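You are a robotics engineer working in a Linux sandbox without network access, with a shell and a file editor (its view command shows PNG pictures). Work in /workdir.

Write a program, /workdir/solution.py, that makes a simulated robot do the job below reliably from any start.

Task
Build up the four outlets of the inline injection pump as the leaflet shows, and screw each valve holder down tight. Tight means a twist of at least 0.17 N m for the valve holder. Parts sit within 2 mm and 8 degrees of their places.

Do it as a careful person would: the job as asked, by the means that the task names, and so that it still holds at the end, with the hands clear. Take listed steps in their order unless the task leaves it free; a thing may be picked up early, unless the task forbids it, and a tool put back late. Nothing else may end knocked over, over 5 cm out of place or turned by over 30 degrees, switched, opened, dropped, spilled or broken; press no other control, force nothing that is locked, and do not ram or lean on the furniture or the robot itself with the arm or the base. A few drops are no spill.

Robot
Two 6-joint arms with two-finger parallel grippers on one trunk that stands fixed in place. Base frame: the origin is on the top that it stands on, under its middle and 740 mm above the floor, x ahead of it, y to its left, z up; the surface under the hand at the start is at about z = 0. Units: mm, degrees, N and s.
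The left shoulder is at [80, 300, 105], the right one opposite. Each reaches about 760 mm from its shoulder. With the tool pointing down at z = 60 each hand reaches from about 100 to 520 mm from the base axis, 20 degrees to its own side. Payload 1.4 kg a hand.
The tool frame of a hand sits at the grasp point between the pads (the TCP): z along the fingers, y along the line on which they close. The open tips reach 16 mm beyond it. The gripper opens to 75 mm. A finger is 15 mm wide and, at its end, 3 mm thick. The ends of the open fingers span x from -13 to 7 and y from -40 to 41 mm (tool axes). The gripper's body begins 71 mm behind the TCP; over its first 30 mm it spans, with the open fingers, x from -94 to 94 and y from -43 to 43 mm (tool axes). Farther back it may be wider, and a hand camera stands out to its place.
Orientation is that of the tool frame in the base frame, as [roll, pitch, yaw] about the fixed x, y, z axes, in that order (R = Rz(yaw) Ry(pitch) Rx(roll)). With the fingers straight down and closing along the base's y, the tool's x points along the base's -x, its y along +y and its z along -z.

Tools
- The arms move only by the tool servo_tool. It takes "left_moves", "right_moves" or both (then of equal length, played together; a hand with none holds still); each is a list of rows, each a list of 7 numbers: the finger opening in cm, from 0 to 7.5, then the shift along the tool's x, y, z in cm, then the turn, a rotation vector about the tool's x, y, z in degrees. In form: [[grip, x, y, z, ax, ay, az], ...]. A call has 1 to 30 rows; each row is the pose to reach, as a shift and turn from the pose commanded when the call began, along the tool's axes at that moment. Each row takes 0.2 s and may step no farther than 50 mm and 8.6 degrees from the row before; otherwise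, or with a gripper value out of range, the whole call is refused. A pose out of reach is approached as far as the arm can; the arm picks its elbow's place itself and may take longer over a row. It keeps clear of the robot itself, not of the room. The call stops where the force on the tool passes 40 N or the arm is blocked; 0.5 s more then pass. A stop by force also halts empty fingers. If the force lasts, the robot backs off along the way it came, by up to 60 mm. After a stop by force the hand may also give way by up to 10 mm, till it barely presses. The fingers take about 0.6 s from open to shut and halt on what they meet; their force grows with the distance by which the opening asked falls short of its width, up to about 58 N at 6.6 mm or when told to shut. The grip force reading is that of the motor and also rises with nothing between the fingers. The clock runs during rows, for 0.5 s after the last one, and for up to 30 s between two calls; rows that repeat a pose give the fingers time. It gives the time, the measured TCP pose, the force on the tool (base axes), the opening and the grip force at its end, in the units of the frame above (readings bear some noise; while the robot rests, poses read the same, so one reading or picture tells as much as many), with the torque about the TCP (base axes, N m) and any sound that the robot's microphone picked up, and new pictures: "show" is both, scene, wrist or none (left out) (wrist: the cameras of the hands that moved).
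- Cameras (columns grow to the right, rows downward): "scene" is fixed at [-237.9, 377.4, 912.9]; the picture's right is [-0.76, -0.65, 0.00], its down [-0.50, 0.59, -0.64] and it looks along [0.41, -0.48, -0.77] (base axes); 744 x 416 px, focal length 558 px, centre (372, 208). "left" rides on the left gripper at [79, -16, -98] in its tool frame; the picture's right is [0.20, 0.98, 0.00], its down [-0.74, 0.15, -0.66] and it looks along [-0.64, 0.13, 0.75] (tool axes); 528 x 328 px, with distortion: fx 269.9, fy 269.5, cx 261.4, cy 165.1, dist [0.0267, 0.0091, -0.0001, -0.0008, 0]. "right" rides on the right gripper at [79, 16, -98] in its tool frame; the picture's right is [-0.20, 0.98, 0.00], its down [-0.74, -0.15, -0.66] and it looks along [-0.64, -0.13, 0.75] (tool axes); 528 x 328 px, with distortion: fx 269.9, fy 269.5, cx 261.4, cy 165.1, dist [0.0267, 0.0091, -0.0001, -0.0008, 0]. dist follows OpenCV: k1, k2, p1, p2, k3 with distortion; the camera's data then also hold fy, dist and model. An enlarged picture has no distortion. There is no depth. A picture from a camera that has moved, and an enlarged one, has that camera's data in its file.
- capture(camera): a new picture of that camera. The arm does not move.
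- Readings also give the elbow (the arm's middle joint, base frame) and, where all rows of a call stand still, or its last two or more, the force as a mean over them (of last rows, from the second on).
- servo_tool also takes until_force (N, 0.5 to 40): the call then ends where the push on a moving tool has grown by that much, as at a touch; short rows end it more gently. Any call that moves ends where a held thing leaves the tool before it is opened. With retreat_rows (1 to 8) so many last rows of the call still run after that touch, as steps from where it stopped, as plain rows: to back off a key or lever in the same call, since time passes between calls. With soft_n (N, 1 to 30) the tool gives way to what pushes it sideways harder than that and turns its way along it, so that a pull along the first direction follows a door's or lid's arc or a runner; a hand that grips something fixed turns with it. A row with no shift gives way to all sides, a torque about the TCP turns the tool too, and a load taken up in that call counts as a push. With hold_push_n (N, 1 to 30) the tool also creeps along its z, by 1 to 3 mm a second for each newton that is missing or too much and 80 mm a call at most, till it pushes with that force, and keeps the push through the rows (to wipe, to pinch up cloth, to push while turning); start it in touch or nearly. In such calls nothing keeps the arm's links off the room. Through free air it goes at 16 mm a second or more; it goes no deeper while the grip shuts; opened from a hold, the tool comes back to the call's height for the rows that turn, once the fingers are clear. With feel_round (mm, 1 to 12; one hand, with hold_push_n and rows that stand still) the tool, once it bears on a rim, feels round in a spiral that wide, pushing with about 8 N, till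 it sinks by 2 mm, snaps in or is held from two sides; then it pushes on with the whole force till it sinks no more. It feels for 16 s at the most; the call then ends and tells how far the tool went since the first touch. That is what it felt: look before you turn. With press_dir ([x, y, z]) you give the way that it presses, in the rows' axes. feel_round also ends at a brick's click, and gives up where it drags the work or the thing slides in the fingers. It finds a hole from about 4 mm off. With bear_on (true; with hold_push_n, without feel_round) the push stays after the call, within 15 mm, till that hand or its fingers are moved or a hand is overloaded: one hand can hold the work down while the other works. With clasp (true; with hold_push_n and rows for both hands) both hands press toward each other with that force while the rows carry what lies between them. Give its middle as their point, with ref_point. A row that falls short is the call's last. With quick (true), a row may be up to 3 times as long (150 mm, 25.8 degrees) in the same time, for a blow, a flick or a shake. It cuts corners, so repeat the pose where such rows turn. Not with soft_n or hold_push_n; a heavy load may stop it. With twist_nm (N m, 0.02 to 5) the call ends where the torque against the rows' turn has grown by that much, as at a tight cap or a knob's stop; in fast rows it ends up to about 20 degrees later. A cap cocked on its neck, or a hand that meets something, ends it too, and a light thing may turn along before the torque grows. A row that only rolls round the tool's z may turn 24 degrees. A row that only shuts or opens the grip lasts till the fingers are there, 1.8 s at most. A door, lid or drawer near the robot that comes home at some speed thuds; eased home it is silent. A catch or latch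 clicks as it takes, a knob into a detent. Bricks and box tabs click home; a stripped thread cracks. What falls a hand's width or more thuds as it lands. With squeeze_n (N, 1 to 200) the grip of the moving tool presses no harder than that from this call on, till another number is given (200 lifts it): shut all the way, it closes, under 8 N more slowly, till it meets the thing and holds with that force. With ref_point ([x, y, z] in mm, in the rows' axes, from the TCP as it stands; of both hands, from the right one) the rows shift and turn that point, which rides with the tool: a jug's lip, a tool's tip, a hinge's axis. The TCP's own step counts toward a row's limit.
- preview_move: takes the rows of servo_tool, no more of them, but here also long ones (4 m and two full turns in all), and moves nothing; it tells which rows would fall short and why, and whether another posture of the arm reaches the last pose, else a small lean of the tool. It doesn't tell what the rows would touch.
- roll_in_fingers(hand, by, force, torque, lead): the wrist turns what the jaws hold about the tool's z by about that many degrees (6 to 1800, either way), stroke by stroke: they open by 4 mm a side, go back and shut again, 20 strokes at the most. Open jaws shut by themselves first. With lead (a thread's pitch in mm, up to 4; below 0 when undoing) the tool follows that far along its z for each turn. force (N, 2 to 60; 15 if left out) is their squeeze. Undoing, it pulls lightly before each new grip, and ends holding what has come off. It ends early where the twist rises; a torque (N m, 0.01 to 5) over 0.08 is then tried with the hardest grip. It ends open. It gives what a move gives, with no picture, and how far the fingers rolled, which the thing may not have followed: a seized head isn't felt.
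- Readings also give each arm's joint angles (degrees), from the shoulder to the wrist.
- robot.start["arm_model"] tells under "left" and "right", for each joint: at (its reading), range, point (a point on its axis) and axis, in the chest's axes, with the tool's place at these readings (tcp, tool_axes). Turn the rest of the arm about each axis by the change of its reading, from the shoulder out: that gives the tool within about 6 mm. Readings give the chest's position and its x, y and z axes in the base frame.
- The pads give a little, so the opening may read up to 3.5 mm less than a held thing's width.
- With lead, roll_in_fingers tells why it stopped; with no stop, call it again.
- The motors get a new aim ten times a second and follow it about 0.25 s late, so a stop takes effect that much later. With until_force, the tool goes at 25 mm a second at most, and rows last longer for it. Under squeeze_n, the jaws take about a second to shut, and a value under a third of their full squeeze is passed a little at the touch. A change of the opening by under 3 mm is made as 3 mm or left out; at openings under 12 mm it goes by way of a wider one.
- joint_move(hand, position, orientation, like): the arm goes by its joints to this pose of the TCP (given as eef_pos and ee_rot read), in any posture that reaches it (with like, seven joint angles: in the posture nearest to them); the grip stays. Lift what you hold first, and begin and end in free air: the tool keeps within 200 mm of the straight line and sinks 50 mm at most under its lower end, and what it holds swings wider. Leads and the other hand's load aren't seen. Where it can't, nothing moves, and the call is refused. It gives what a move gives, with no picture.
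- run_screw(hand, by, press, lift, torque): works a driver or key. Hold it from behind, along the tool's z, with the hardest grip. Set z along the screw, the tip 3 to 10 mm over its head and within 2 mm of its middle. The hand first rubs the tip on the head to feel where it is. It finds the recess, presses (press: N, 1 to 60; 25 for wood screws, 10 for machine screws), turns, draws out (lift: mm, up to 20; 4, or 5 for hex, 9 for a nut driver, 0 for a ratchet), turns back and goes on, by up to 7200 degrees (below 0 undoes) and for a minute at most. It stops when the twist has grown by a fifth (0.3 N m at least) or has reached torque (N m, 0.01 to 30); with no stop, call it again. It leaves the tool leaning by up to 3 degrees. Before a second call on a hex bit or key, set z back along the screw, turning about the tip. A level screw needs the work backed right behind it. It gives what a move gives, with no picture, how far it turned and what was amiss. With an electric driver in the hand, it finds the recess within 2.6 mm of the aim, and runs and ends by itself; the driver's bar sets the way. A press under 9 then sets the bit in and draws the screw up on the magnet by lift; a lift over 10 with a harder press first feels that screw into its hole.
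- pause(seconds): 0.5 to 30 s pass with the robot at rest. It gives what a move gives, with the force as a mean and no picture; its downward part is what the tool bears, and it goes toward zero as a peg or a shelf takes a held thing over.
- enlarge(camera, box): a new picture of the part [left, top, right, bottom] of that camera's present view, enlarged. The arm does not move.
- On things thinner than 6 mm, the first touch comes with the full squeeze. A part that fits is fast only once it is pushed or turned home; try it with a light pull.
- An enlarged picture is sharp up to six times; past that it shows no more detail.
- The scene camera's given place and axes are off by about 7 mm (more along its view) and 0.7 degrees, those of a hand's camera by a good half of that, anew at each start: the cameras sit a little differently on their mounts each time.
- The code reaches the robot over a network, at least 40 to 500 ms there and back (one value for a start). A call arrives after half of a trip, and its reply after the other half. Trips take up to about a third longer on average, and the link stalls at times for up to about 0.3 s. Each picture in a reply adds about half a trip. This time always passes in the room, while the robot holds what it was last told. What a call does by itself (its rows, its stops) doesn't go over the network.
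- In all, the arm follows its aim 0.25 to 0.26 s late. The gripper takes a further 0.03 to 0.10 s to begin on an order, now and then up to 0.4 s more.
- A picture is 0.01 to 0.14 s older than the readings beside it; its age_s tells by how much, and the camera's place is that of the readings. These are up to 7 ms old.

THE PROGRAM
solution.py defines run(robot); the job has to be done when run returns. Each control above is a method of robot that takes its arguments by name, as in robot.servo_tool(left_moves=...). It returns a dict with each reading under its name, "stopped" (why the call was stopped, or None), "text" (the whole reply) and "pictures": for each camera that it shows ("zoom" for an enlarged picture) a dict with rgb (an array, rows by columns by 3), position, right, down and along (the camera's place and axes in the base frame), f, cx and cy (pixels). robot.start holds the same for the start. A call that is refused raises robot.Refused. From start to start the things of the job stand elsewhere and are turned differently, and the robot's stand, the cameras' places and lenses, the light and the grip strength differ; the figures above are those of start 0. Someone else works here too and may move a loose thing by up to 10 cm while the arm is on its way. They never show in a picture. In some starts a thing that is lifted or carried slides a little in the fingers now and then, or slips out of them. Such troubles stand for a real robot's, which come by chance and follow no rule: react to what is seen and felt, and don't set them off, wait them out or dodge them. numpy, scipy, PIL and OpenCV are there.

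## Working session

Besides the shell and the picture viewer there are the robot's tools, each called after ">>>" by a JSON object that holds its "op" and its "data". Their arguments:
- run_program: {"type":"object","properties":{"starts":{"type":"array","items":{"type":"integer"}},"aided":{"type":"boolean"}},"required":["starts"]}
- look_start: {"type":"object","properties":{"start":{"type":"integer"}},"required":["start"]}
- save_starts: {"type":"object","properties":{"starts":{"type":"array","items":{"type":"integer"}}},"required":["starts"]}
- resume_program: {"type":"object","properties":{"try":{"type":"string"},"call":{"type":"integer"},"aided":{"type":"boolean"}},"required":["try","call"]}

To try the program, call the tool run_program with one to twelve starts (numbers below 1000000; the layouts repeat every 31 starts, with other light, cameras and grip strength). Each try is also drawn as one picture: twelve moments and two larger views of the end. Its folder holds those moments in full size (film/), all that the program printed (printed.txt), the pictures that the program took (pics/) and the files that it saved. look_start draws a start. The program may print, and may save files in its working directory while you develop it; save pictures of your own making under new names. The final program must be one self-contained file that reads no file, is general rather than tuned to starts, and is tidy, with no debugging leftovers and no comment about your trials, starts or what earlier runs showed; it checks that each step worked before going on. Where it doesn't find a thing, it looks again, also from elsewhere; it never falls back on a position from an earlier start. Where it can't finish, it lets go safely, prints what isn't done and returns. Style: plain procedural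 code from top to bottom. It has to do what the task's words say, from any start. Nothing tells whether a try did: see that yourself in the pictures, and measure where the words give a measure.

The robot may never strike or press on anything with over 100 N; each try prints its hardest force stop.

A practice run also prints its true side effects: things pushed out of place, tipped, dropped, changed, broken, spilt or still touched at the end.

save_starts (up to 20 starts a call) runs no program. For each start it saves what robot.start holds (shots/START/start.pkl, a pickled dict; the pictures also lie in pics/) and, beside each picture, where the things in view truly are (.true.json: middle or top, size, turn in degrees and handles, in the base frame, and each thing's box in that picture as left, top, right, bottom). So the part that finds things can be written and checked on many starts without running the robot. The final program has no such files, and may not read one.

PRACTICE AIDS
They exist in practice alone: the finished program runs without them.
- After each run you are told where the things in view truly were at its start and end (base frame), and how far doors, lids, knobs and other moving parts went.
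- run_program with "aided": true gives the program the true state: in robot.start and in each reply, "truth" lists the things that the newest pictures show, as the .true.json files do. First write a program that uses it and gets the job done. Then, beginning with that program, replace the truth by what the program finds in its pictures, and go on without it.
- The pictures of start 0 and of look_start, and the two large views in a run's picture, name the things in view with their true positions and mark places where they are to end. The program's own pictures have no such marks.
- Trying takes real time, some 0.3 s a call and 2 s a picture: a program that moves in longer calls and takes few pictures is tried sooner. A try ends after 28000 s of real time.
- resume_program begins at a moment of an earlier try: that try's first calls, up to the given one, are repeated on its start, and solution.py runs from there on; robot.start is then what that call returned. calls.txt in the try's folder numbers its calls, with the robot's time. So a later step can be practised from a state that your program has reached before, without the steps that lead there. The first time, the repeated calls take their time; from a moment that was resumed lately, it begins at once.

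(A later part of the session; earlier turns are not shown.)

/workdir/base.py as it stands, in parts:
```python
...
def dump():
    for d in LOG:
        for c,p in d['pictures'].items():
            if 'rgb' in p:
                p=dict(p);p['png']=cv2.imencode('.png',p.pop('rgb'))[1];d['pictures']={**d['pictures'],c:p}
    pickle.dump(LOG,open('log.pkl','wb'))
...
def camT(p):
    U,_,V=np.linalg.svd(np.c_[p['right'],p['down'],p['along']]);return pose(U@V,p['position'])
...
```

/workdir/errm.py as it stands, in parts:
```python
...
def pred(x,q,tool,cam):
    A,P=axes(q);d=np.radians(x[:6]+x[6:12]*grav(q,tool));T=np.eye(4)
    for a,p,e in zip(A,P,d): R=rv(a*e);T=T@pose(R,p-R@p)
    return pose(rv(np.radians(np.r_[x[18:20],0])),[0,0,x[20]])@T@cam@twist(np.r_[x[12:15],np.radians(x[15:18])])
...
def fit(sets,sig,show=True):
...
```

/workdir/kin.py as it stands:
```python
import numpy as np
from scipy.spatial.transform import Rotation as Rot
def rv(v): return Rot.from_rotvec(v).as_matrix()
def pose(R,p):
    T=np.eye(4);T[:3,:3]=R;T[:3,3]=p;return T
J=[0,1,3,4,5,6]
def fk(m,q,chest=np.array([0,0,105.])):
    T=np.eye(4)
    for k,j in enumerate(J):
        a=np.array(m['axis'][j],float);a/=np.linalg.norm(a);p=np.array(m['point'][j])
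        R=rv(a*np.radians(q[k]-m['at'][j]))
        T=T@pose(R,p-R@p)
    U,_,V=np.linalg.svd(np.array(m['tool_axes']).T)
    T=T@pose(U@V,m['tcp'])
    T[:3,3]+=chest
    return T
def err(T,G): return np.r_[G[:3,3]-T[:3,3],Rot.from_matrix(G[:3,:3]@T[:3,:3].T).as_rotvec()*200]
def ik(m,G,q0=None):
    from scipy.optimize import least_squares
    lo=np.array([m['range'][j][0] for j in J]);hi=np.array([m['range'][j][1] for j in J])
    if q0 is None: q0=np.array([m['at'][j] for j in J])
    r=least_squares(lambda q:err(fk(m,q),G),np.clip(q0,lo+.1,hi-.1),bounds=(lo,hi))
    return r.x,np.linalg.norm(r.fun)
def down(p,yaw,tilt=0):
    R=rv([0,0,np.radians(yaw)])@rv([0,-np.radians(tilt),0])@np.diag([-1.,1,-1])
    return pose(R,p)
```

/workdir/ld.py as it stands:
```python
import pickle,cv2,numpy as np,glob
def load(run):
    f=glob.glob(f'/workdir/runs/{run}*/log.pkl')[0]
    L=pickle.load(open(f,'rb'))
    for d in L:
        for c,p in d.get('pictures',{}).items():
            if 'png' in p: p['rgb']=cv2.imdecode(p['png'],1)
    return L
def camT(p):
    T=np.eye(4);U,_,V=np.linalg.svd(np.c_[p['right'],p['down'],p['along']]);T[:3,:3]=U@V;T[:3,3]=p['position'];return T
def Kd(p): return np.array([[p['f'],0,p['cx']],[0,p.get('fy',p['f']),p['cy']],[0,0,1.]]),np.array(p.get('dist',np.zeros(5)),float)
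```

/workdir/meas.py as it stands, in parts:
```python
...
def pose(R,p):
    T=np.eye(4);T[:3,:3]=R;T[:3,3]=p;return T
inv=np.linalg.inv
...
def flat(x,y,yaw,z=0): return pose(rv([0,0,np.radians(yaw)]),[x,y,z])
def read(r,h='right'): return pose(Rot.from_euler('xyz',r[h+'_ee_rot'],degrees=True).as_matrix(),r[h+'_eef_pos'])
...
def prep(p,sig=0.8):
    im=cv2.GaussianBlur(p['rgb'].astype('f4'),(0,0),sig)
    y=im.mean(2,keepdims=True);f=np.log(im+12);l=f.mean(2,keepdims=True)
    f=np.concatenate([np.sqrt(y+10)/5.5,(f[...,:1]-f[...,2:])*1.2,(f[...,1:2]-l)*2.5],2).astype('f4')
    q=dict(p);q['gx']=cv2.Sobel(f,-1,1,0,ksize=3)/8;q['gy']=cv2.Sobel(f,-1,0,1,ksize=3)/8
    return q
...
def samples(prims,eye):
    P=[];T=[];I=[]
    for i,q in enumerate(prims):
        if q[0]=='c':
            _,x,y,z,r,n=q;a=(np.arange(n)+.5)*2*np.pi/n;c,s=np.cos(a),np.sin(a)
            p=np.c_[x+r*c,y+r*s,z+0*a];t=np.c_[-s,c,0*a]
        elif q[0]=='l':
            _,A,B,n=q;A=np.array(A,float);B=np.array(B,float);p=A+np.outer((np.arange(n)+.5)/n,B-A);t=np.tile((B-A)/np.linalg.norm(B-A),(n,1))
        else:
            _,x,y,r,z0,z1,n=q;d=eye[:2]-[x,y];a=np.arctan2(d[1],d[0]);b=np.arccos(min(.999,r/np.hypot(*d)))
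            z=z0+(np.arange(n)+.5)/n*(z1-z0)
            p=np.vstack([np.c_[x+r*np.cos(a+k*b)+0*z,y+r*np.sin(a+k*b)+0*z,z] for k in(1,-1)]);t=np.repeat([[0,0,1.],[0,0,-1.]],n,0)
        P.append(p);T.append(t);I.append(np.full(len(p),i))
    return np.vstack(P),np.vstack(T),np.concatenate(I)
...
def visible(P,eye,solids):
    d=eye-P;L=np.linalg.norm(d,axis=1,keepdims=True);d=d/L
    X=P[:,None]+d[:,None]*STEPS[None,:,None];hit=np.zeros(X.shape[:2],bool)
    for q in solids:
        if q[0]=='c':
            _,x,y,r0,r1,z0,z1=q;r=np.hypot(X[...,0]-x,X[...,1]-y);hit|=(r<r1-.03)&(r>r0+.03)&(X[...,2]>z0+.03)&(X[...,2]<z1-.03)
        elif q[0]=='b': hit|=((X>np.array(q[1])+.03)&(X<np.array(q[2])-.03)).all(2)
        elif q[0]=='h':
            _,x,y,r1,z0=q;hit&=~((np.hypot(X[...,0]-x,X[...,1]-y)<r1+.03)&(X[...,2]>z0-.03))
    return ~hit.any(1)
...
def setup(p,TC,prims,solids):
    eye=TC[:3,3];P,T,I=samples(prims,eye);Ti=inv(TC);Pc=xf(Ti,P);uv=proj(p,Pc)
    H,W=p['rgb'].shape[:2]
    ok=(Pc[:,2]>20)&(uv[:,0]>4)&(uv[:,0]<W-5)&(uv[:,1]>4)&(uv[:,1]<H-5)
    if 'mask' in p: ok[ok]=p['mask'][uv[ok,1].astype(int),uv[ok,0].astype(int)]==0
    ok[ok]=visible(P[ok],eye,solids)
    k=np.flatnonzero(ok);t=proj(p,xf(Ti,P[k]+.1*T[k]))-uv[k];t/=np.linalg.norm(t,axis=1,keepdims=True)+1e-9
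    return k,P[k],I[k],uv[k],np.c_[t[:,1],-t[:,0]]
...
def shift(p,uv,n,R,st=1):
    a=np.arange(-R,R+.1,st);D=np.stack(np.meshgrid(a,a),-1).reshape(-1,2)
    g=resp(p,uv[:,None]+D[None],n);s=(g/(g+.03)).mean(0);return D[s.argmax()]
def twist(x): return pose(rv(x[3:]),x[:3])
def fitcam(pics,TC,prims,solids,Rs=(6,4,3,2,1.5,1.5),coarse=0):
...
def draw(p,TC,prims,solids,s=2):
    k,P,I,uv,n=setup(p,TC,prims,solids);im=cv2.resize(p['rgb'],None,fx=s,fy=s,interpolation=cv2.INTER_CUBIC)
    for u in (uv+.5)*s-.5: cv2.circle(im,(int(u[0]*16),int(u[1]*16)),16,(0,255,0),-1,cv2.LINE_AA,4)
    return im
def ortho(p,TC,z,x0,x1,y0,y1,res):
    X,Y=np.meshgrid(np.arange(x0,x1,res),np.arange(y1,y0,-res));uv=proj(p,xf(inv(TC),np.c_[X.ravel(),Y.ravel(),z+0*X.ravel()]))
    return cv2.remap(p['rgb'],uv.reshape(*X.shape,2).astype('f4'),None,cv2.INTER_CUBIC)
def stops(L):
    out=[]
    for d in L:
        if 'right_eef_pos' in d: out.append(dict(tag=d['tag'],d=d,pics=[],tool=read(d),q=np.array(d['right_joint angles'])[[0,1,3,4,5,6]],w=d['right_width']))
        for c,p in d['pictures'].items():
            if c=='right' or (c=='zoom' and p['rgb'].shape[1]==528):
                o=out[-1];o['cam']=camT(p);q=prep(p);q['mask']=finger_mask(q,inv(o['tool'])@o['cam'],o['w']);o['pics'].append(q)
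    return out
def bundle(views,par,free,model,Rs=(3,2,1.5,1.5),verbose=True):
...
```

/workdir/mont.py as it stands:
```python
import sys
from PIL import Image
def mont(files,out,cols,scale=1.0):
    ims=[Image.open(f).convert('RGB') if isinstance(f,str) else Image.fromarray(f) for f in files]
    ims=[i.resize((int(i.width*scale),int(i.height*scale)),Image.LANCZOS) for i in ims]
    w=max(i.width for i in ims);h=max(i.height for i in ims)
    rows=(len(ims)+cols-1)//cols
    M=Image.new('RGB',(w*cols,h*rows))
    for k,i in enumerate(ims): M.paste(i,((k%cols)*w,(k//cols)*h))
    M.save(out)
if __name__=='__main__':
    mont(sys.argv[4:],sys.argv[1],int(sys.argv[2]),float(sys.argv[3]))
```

View /tmp/m1.png

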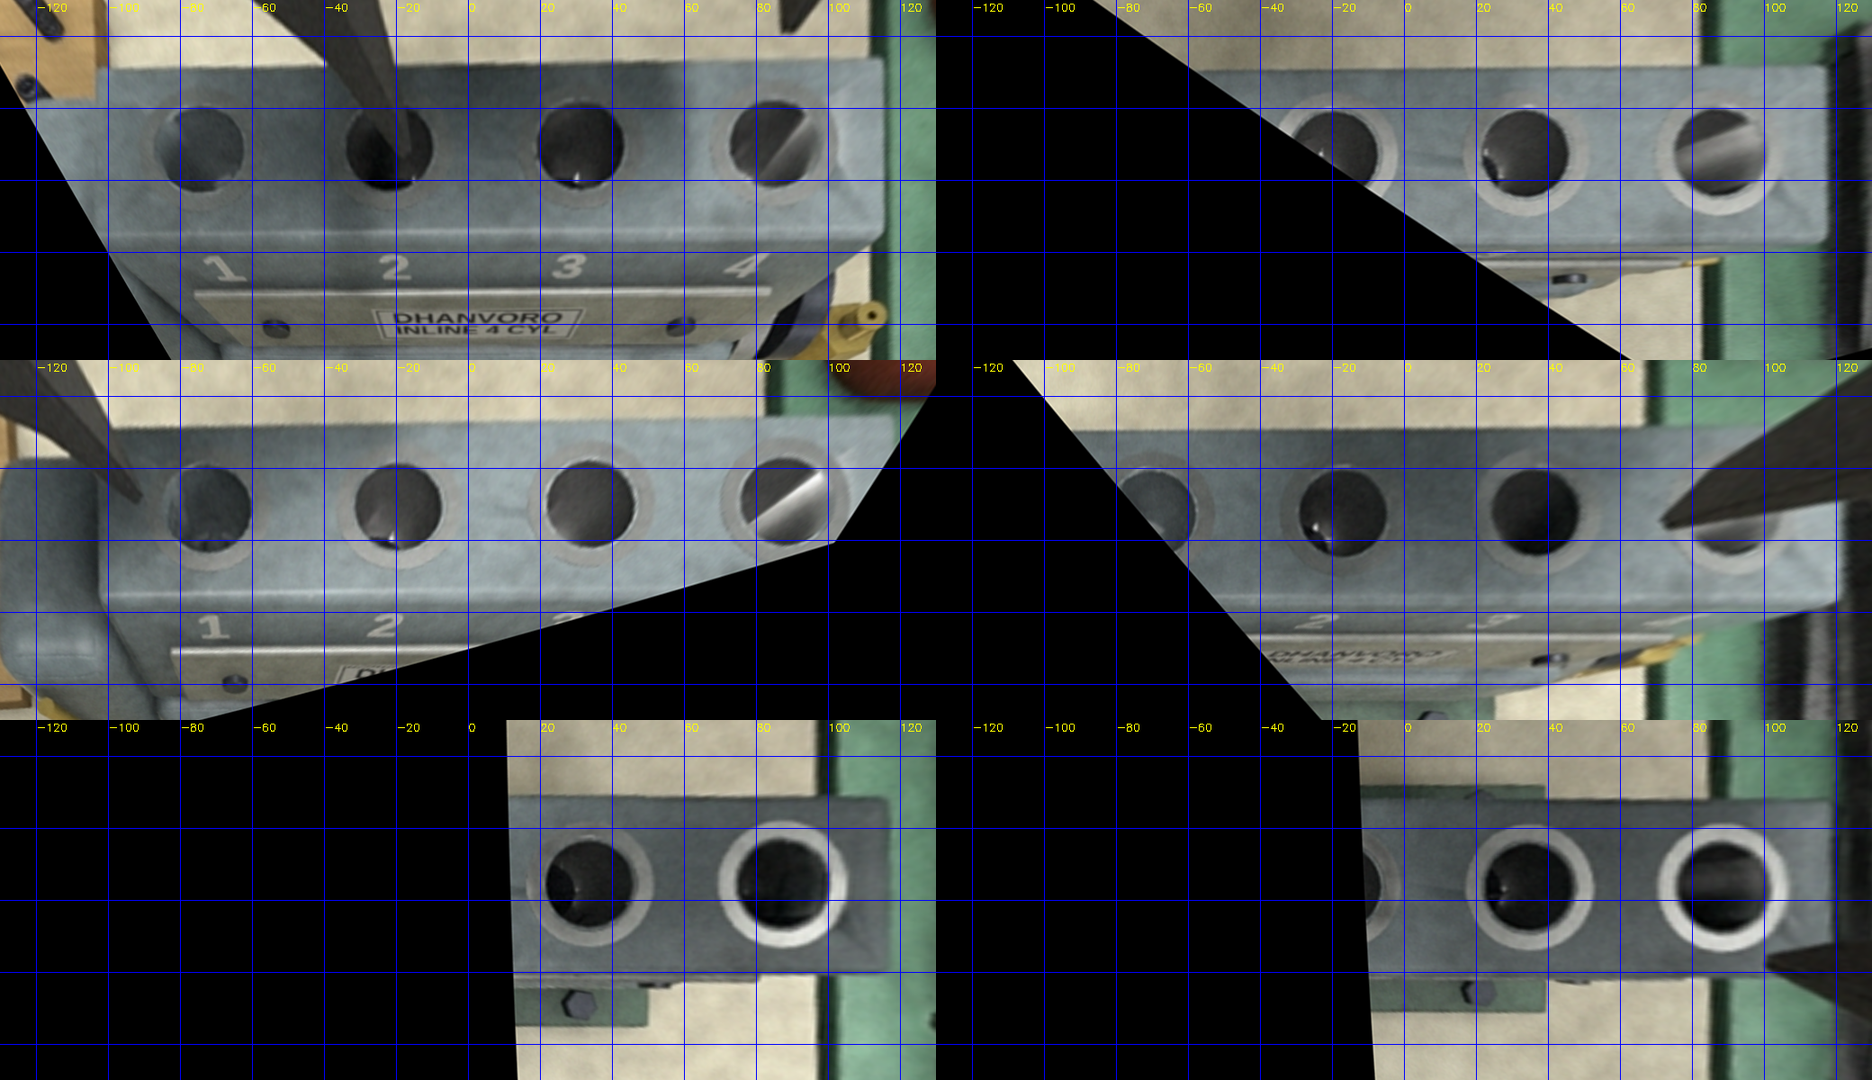

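```bash
cd /workdir; cat > m5.py <<'E'
from errm import *
from mont import mont
S=stops(load('006'));x=pickle.load(open('/tmp/x.pkl','rb'))
V=[s for s in S if s['tag']=='pump']
def rect(x0,x1,y0,y1,z,n,m): return [('l',(x0,y0,z),(x1,y0,z),n),('l',(x1,y0,z),(x1,y1,z),m),('l',(x1,y1,z),(x0,y1,z),n),('l',(x0,y1,z),(x0,y0,z),m)]
par=dict(pitch=50,ri=11.6,ro=16.3,zt=130,hl=103,hw=22.5)
def model(p):
    pr=[]
    for k in(-1.5,-.5,.5,1.5): pr+=[('c',k*p['pitch'],0,p['zt'],p['ri'],30),('c',k*p['pitch'],0,p['zt'],p['ro'],30)]
    pr+=[('l',(-100,p['hw'],p['zt']),(100,p['hw'],p['zt']),40)]
    return pr,[]
PB=flat(278,-536,-90)
for it in range(2):
  ims=[]
  for v in V:
    v['TC'],r,v['cov']=fitcam(v['pics'][:1],inv(PB)@pred(x,v['q'],v['tool'],v['cam']),*model(par),coarse=16,Rs=(5,4,3,2))
    v['TC'],v['res'],v['cov']=fitcam(v['pics'],v['TC'],*model(par),Rs=(4,3,2))
    ims.append(draw(v['pics'][0],v['TC'],*model(par),s=1))
  bundle(V,par,['ri','ro','hw'],model)
  _,TV=pickle.load(open('tray_fit.pkl','rb'))
  x,r=fit([(flat(360.3,-252,-87),TV),(PB,[(v['q'],v['tool'],v['cam'],v['TC'],v['cov']) for v in V])],np.r_[[2]*6,[1]*6,[4]*3,[.5]*3,[1e-3]*3])
  PB=PB@flat(*x[25:29])
print(r[26:].round(1).tolist(),[round(v['res'],2) for v in V])
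mont(ims[:12],'/tmp/m1.png',4)
pickle.dump((x,PB,[v['TC'] for v in V]),open('/tmp/pump.pkl','wb'))
E
python3 m5.py
```

```text
ri=11.42(0.00) ro=16.50(0.00) hw=22.55(0.01) | res 0.246
off [ 0.34 -1.52  1.44 -1.23  0.81  1.22] comp [-0.    0.1  -0.14  0.72  2.65  0.1 ] cam [ 0.62 -0.73 -3.55 -0.02  0.36  0.29] base [ 0. -0.  0.] [-0.15  3.01 -0.24  0.   -0.66  2.84 -0.14 -2.63] 
 rms [0.68 0.7  0.66 0.39 0.44 0.19] cost 336.7
ri=11.42(0.00) ro=16.51(0.00) hw=22.53(0.01) | res 0.242
off [ 0.33 -1.48  1.42 -1.24  0.79  1.22] comp [ 0.    0.1  -0.15  0.77  2.54  0.09] cam [ 0.65 -0.73 -3.54 -0.01  0.35  0.28] base [ 0. -0.  0.] [-0.16  3.16 -0.27  0.    0.06  0.   -0.02 -0.11] 
 rms [0.63 0.71 0.61 0.39 0.4  0.19] cost 323.4
[[0.5, 1.0, -0.2, 0.2, -1.2, 0.3], [0.6, -0.4, 0.3, 0.3, 0.5, 0.0], [0.8, 0.6, 1.1, 0.1, -1.1, -0.1], [0.3, 1.1, 0.4, 0.4, -0.8, 0.3], [-0.3, 0.1, -0.0, 0.6, -0.7, 0.3], [0.9, 0.3, -1.0, 0.6, 0.1, 0.3], [0.2, -0.6, -0.3, 0.2, 0.3, -0.2], [1.9, 0.1, -2.1, -0.1, 0.6, 0.3], [-0.0, 0.2, -0.2, 0.7, -0.3, 0.0], [0.0, -0.1, 0.9, 0.2, -0.9, -0.1], [1.2, 0.5, -0.9, 0.3, 0.3, 0.3], [0.9, -0.5, 0.2, 0.5, 0.1, -0.0], [-1.2, -0.2, -0.4, 0.4, -0.8, 0.1], [0.3, -1.4, -2.4, 0.1, 0.8, -0.3], [0.5, 1.1, -0.4, 0.6, -0.1, 0.3], [-0.7, -0.9, 0.3, -0.0, -0.8, -0.2], [1.9, 0.9, 0.1, 0.5, -0.2, 0.4], [0.8, 0.8, -0.1, 0.5, -0.1, 0.3], [-1.7, -0.8, -0.6, 0.4, -0.9, -0.0], [0.1, 0.6, -0.4, 0.7, -0.3, 0.3], [0.2, 1.0, -0.9, 0.5, -0.9, 0.3], [0.3, 0.5, 0.6, 0.1, -0.2, 0.1], [0.8, 0.9, 0.7, 0.7, -0.6, 0.4], [-0.3, 0.2, 0.4, 0.5, -0.4, 0.1]] [np.float64(0.33), np.float64(0.24), np.float64(0.29), np.float64(0.22), np.float64(0.29), np.float64(0.25), np.float64(0.12), np.float64(0.34), np.float64(0.18), np.float64(0.28), np.float64(0.25), np.float64(0.18), np.float64(0.27), np.float64(0.31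), np.float64(0.22), np.float64(0.2), np.float64(0.24), np.float64(0.18), np.float64(0.25), np.float64(0.2), np.float64(0.34), np.float64(0.16), np.float64(0.24), np.float64(0.22)]
```

View /tmp/m1.png

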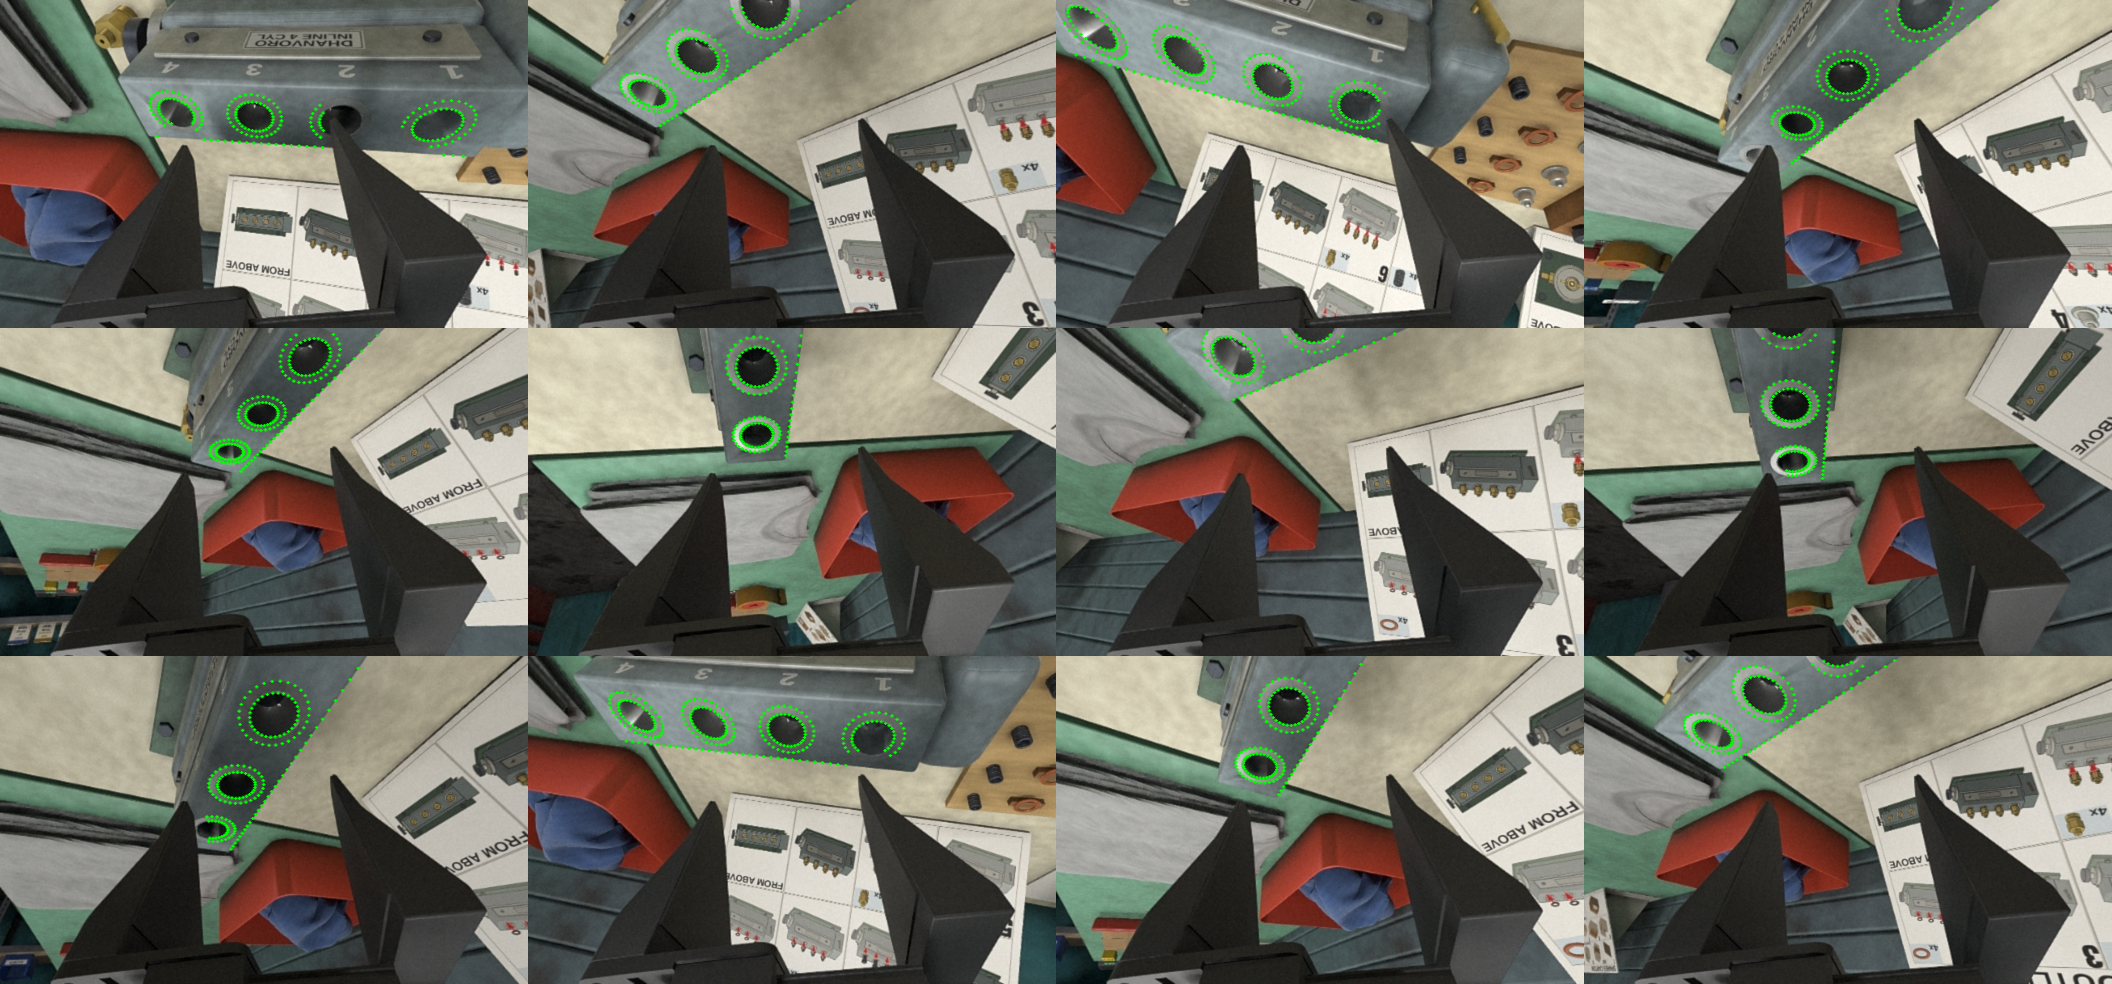

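```bash
cd /workdir; cat > m6.py <<'E'
from errm import *
from mont import mont
S=stops(load('006'));x,PB,TC=pickle.load(open('/tmp/pump.pkl','rb'))
V=[s for s in S if s['tag']=='pump']
for v,T in zip(V,TC): v['TC']=T
def grid(im,x0,x1,y0,y1,res,st):
    for g in np.arange(np.ceil(x0/st)*st,x1,st):
        c=int((g-x0)/res);cv2.line(im,(c,0),(c,9999),(0,0,255),1);cv2.putText(im,'%g'%g,(c,12),0,.4,(255,255,0))
    for g in np.arange(np.ceil(y0/st)*st,y1,st):
        c=int((y1-g)/res);cv2.line(im,(0,c),(9999,c),(0,0,255),1);cv2.putText(im,'%g'%g,(0,c),0,.4,(255,255,0))
    return im
F=pose(np.array([[1,0,0],[0,0,1],[0,-1,0.]]),[0,0,0])
ims=[grid(ortho(V[k]['pics'][j],F@V[k]['TC'],z,-150,150,0,140,.3),-150,150,0,140,.3,10) for k,j,z in[(0,0,23),(9,0,23),(0,0,27),(2,0,27)]]
mont(ims,'/tmp/m1.png',2)
ims=[]
for k,b in[(0,-25),(0,25),(2,-25),(4,25),(5,25),(8,25),(9,25),(10,25)]:
    im=ortho(V[k]['pics'][1],V[k]['TC'],130,b-20,b+20,-20,20,.08)
    for r in(11,12,13,16.5):
        for a in np.arange(0,6.28,.785): cv2.circle(im,(int(250+r/.08*np.cos(a)),int(250+r/.08*np.sin(a))),1,(255,0,0),-1)
    ims.append(im)
mont(ims,'/tmp/m2.png',4)
E
python3 m6.py
```

```text
(no output)
```

View /tmp/m1.png

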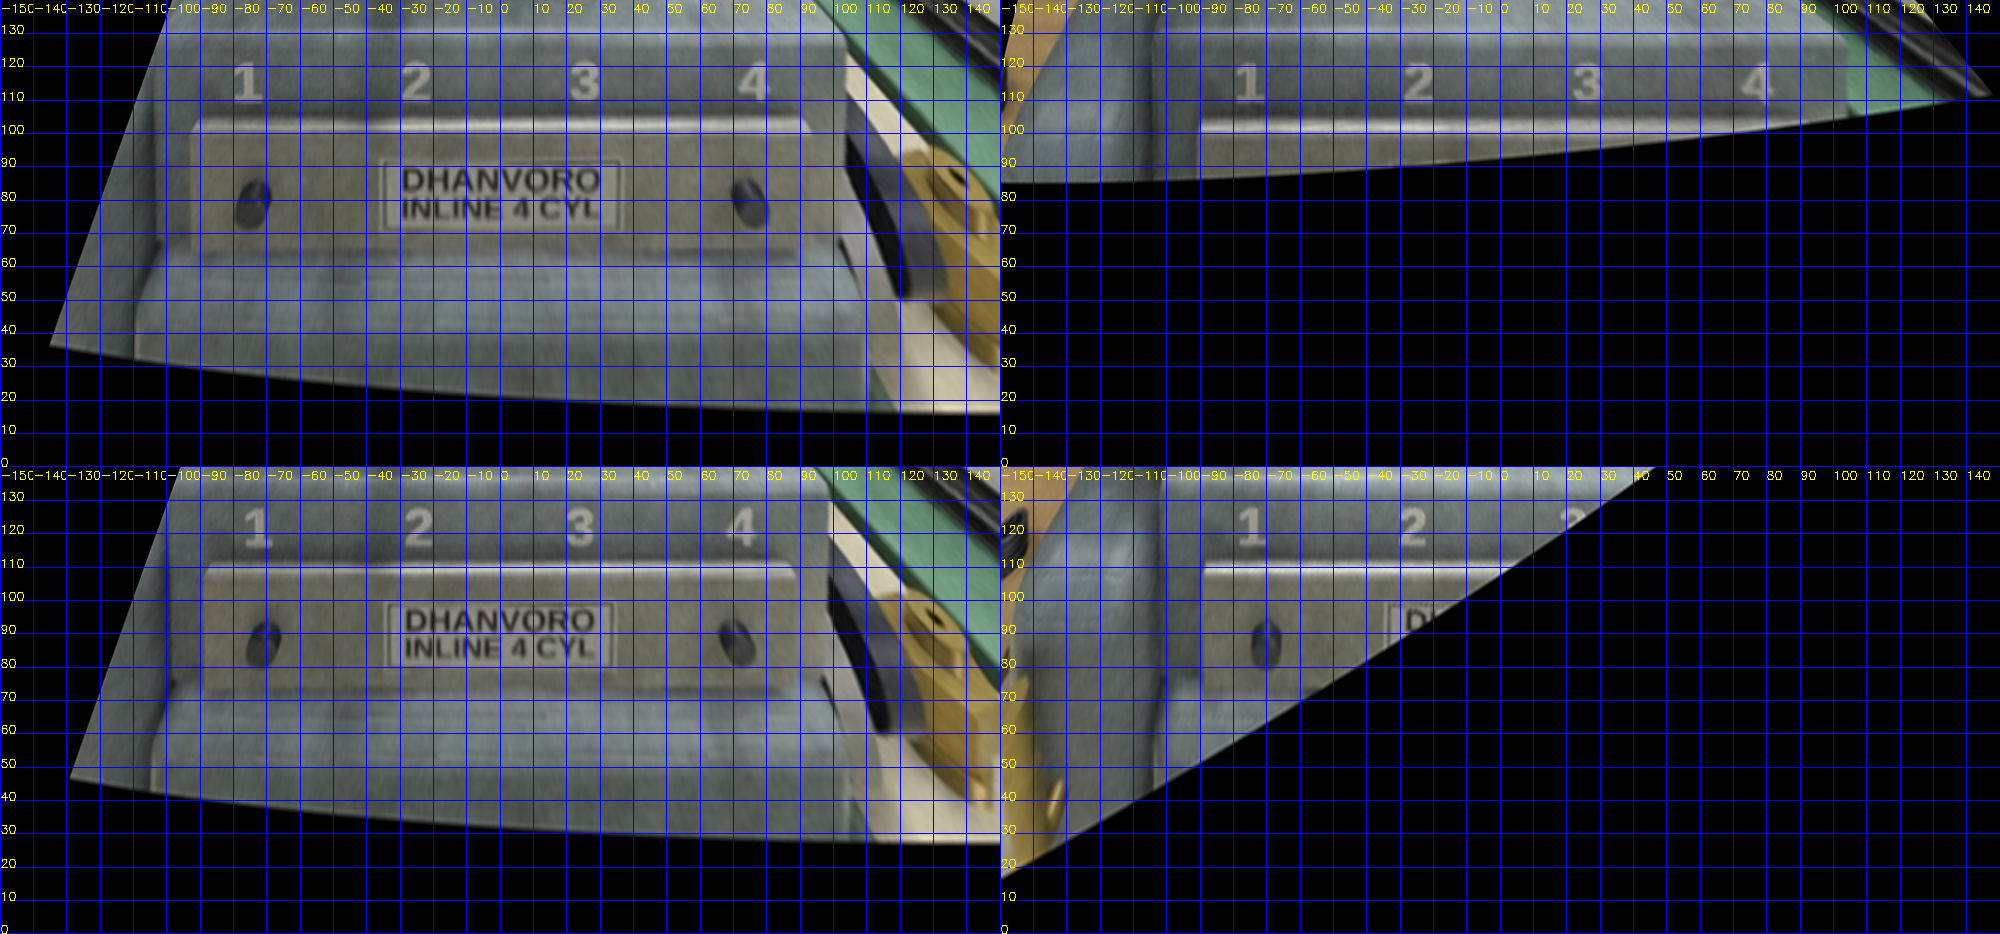

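View /tmp/m2.png

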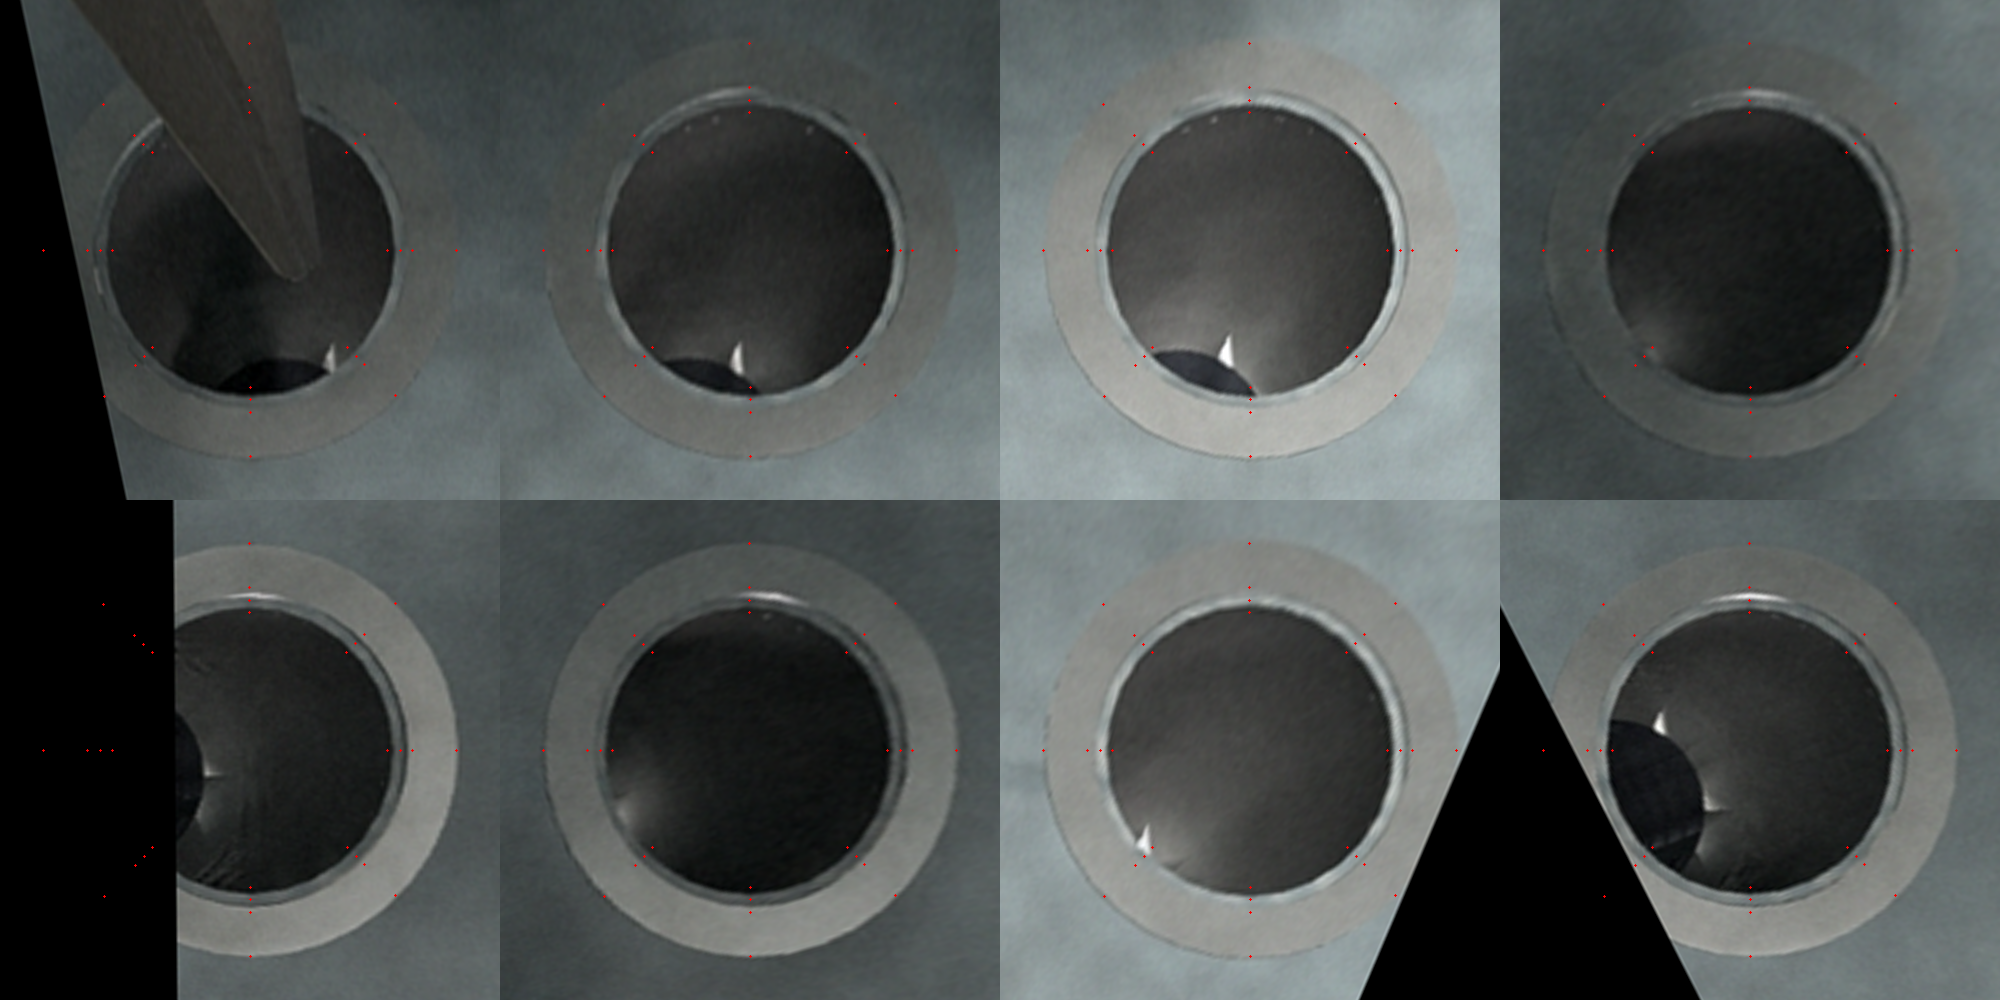

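```bash
cd /workdir; cat > m7.py <<'E'
from errm import *
from mont import mont
import m6
from m6 import grid,V,F,x,PB,S
L=load('006')
ims=[grid(ortho(V[k]['pics'][0],V[k]['TC'],10,-160,160,-70,70,.33),-160,160,-70,70,.33,10) for k in(4,5,7,8)]
Z=[prep(d['pictures']['zoom']) for d in L if d['tag']=='sz']
def model():
    pr=[]
    for k in(-1.5,-.5,.5,1.5): pr+=[('c',k*50,0,130,11.5,30),('c',k*50,0,130,16.5,30)]
    pr+=[('l',(-100,22.5,130),(100,22.5,130),40)]
    return pr,[]
p=Z[0];T=inv(PB)@camT(p);k,P,I,uv,n=setup(p,T,*model());d=shift(p,uv,n,30);T=T@twist(np.r_[0,0,0,d[1]/p['f'],-d[0]/p['f'],0])
ims+=[grid(ortho(p,T,10,-160,160,-70,70,.33),-160,160,-70,70,.33,10),grid(ortho(p,F@T,23,-160,160,0,140,.33),-160,160,0,140,.33,10)]
mont(ims,'/tmp/m1.png',2)
mont([z['rgb'] for z in Z[:4]],'/tmp/m2.png',2)
E
python3 m7.py
```

```text
(no output)
```

View /tmp/m1.png

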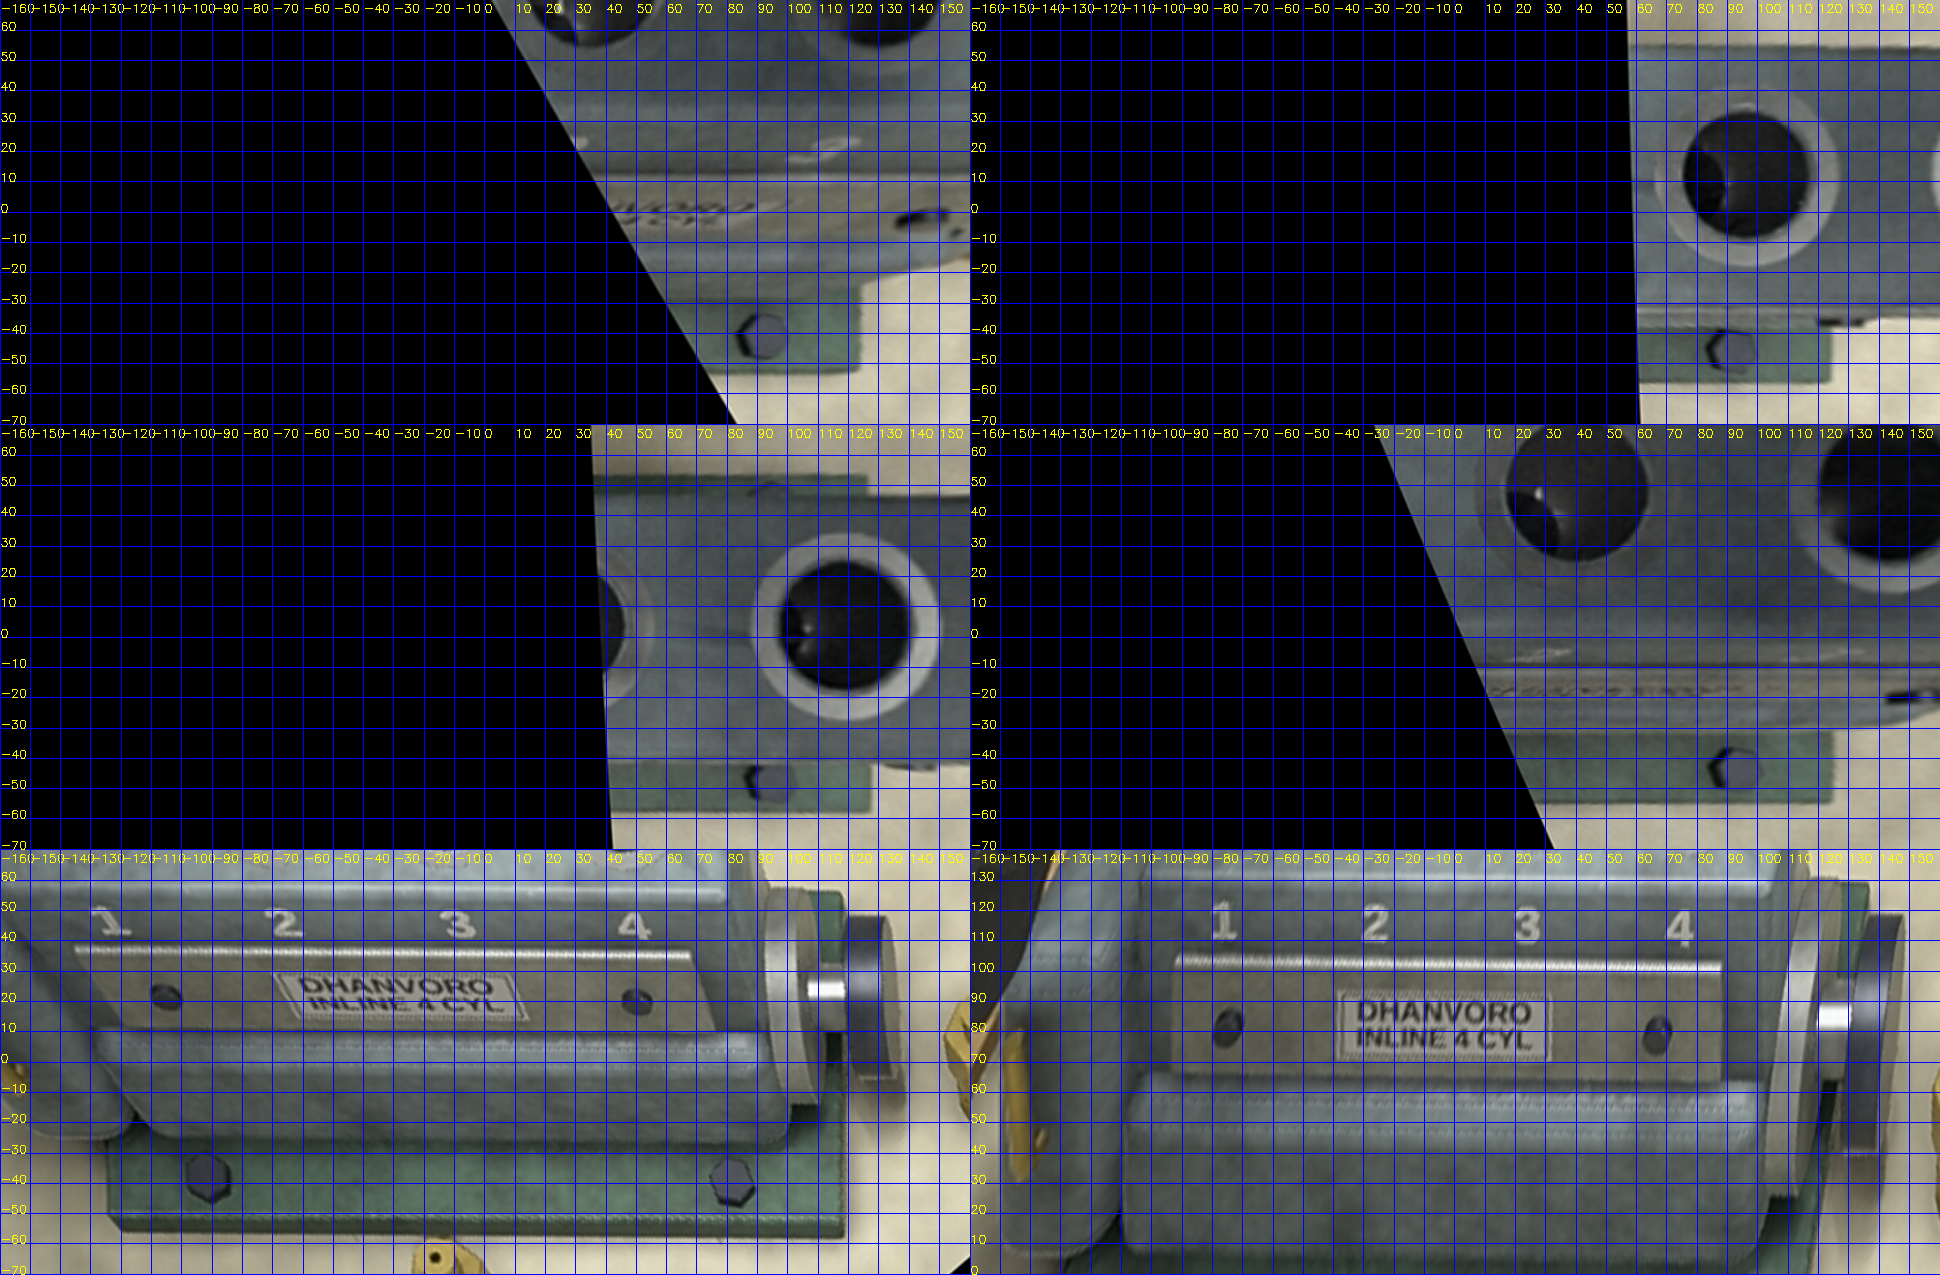

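```bash
cd /workdir; python3 - <<'E'
s=open('meas.py').read()
s=s.replace("""        else:
            _,x,y,r,z0,z1,n=q;""","""        elif q[0]=='r':
            _,A,B,r,n=q;A=np.array(A,float);B=np.array(B,float);a=(B-A)/np.linalg.norm(B-A);d=eye-A;d=d-a*(a@d);L=np.linalg.norm(d);d/=L;c=min(.999,r/L)
            p0=A+np.outer((np.arange(n)+.5)/n,B-A);p=np.vstack([p0+r*(c*d+k*np.sqrt(1-c*c)*np.cross(a,d)) for k in(1,-1)]);t=np.repeat([a,-a],n,0)
        else:
            _,x,y,r,z0,z1,n=q;""")
s=s.replace("""        elif q[0]=='h':""","""        elif q[0]=='rb':
            lo=np.array(q[1])+q[3];hi=np.array(q[2])-q[3];hit|=np.linalg.norm(X-np.clip(X,lo,hi),axis=2)<q[3]-.03
        elif q[0]=='h':""")
open('meas.py','w').write(s)
E
cat > m8.py <<'E'
from errm import *
from mont import mont
S=stops(load('006'));x,PB,TC=pickle.load(open('/tmp/pump.pkl','rb'))
V=[s for s in S if s['tag']=='pump']
for v,T in zip(V,TC): v['TC']=T
par=dict(ri=11.5,ro=16.5,zr=130.3,zt=130,hl=104.5,hw=23,rr=3,bu=123,bv=55,bz=8,br=1.5,lu=35,lz0=79,lz1=98,ly=-26,pu=90,dy=-23,dz0=110,dz1=121,d1a=-76.3,d1b=-73.7,d4a=76,d4b=78.2,bx=88,by=44,bh=13,g0=-150,gv=35,gz=112,gr=10)
def model(p):
    pr=[]
    for k in(-1.5,-.5,.5,1.5): pr+=[('c',k*50,0,p['zt'],p['ri'],30),('c',k*50,0,p['zr'],p['ro'],30)]
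    def rbox(u0,u1,v,z0,z1,r,n,m,k):
        o=[]
        for s in(1,-1): o+=[('r',(u0+r,s*(v-r),z1-r),(u1-r,s*(v-r),z1-r),r,n)]
        for u in(u0+r,u1-r):
            o+=[('r',(u,r-v,z1-r),(u,v-r,z1-r),r,m)]
            if k: o+=[('r',(u,s*(v-r),z0),(u,s*(v-r),z1-r),r,k) for s in(1,-1)]
        return o
    pr+=rbox(-p['hl'],p['hl'],p['hw'],70,130,p['rr'],50,10,12)
    pr+=rbox(-p['bu'],p['bu'],p['bv'],0,p['bz'],p['br'],50,20,0)
    pr+=rbox(p['g0'],-105,p['gv'],30,p['gz'],p['gr'],6,10,10)
    for s in(1,-1):
        pr+=[('l',(s*p['lu'],p['ly'],p['lz0']),(s*p['lu'],p['ly'],p['lz1']),5)]
        pr+=[('c',s*p['bx'],-p['by'],p['bh'],7,10)]
    pr+=[('l',(-35,p['ly'],p[z]),(35,p['ly'],p[z]),15) for z in('lz0','lz1')]
    pr+=[('l',(p[u],p['dy'],112.5),(p[u],p['dy'],118),3) for u in('d1a','d1b')]+[('l',(p['d4b'],p['dy'],114.5),(p['d4b'],p['dy'],120.5),3)]
    pr+=[('l',(u-3.3,p['dy'],p['dz0']),(u+3.3,p['dy'],p['dz0']),3) for u in(-75,-25)]
    so=[('rb',(-p['hl'],-p['hw'],20),(p['hl'],p['hw'],130),p['rr']),('rb',(-105,-32,0),(105,32,65),8),('rb',(-p['bu'],-p['bv'],-5),(p['bu'],p['bv'],p['bz']),p['br']),('rb',(p['g0'],-p['gv'],10),(-105,p['gv'],p['gz']),p['gr']),('b',(-90,p['ly']+.1,66),(90,0,105)),('b',(100,-27,10),(142,27,65))]
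    return pr,so
if __name__=='__main__':
  _,TV=pickle.load(open('tray_fit.pkl','rb'))
  H=[s for s in S if s['tag']=='hold'][::2]+[s for s in stops(load('003')) if s['tag']=='view'][5:]
  for v in H: v['TC']=fitcam(v['pics'][:1],inv(PB)@pred(x,v['q'],v['tool'],v['cam']),*model(par),Rs=(4,4,3,2))[0]
  V+=H
  fr=[k for k in par if k not in('zt','pu','dz1','d4a','dy')]
  bundle(V,par,fr,model,Rs=(7,6,5,4,4),verbose=False)
  bundle(V,par,fr,model,Rs=(3,3,2,2,1.5))
  x,r=fit([(flat(360.3,-252,-87),TV),(PB,[(v['q'],v['tool'],v['cam'],v['TC'],v['cov']) for v in V])],np.r_[[2]*6,[1]*6,[4]*3,[.5]*3,[1e-3]*3])
  print(r[26:].std(0).round(2))
  mont([draw(V[k]['pics'][0],V[k]['TC'],*model(par),s=2) for k in(0,2,25,31)],'/tmp/m1.png',2)
  pickle.dump((par,x,PB@flat(*x[25:29]),[(v['q'],v['tool'],v['cam'],v['TC'],v['cov']) for v in V]),open('pump_fit.pkl','wb'))
E
time python3 m8.py
```

```text
ri=11.41(0.00) ro=16.50(0.00) zr=130.22(0.01) hl=104.94(0.02) hw=23.92(0.01) rr=3.03(0.02) bu=119.87(0.10) bv=54.79(0.03) bz=15.75(0.12) br=-0.00(0.01) lu=34.30(0.04) lz0=78.73(0.09) lz1=94.08(0.09) ly=-25.38(0.03) dz0=109.10(0.40) d1a=-76.35(0.40) d1b=-73.77(0.40) d4b=78.49(0.40) bx=84.66(0.11) by=43.70(0.04) bh=19.21(0.16) g0=-149.76(0.12) gv=37.20(0.12) gz=116.35(0.15) gr=16.57(0.29) | res 0.215
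off [ 0.19 -0.83  2.58 -1.49  0.52  1.  ] comp [-0.    0.05 -0.39  0.97  1.09  0.04] cam [ 0.87  0.14 -4.23 -0.    0.39  0.29] base [-0. -0.  0.] [-0.13  4.8  -0.16 -0.    1.1   0.85  0.09 -0.27] 
 rms [1.3  2.31 1.1  0.84 0.51 0.54] cost 539.7
[1.68 2.95 1.41 0.96 0.67 0.7 ]
real	1m19.298s
user	1m22.304s
sys	0m0.519s
```

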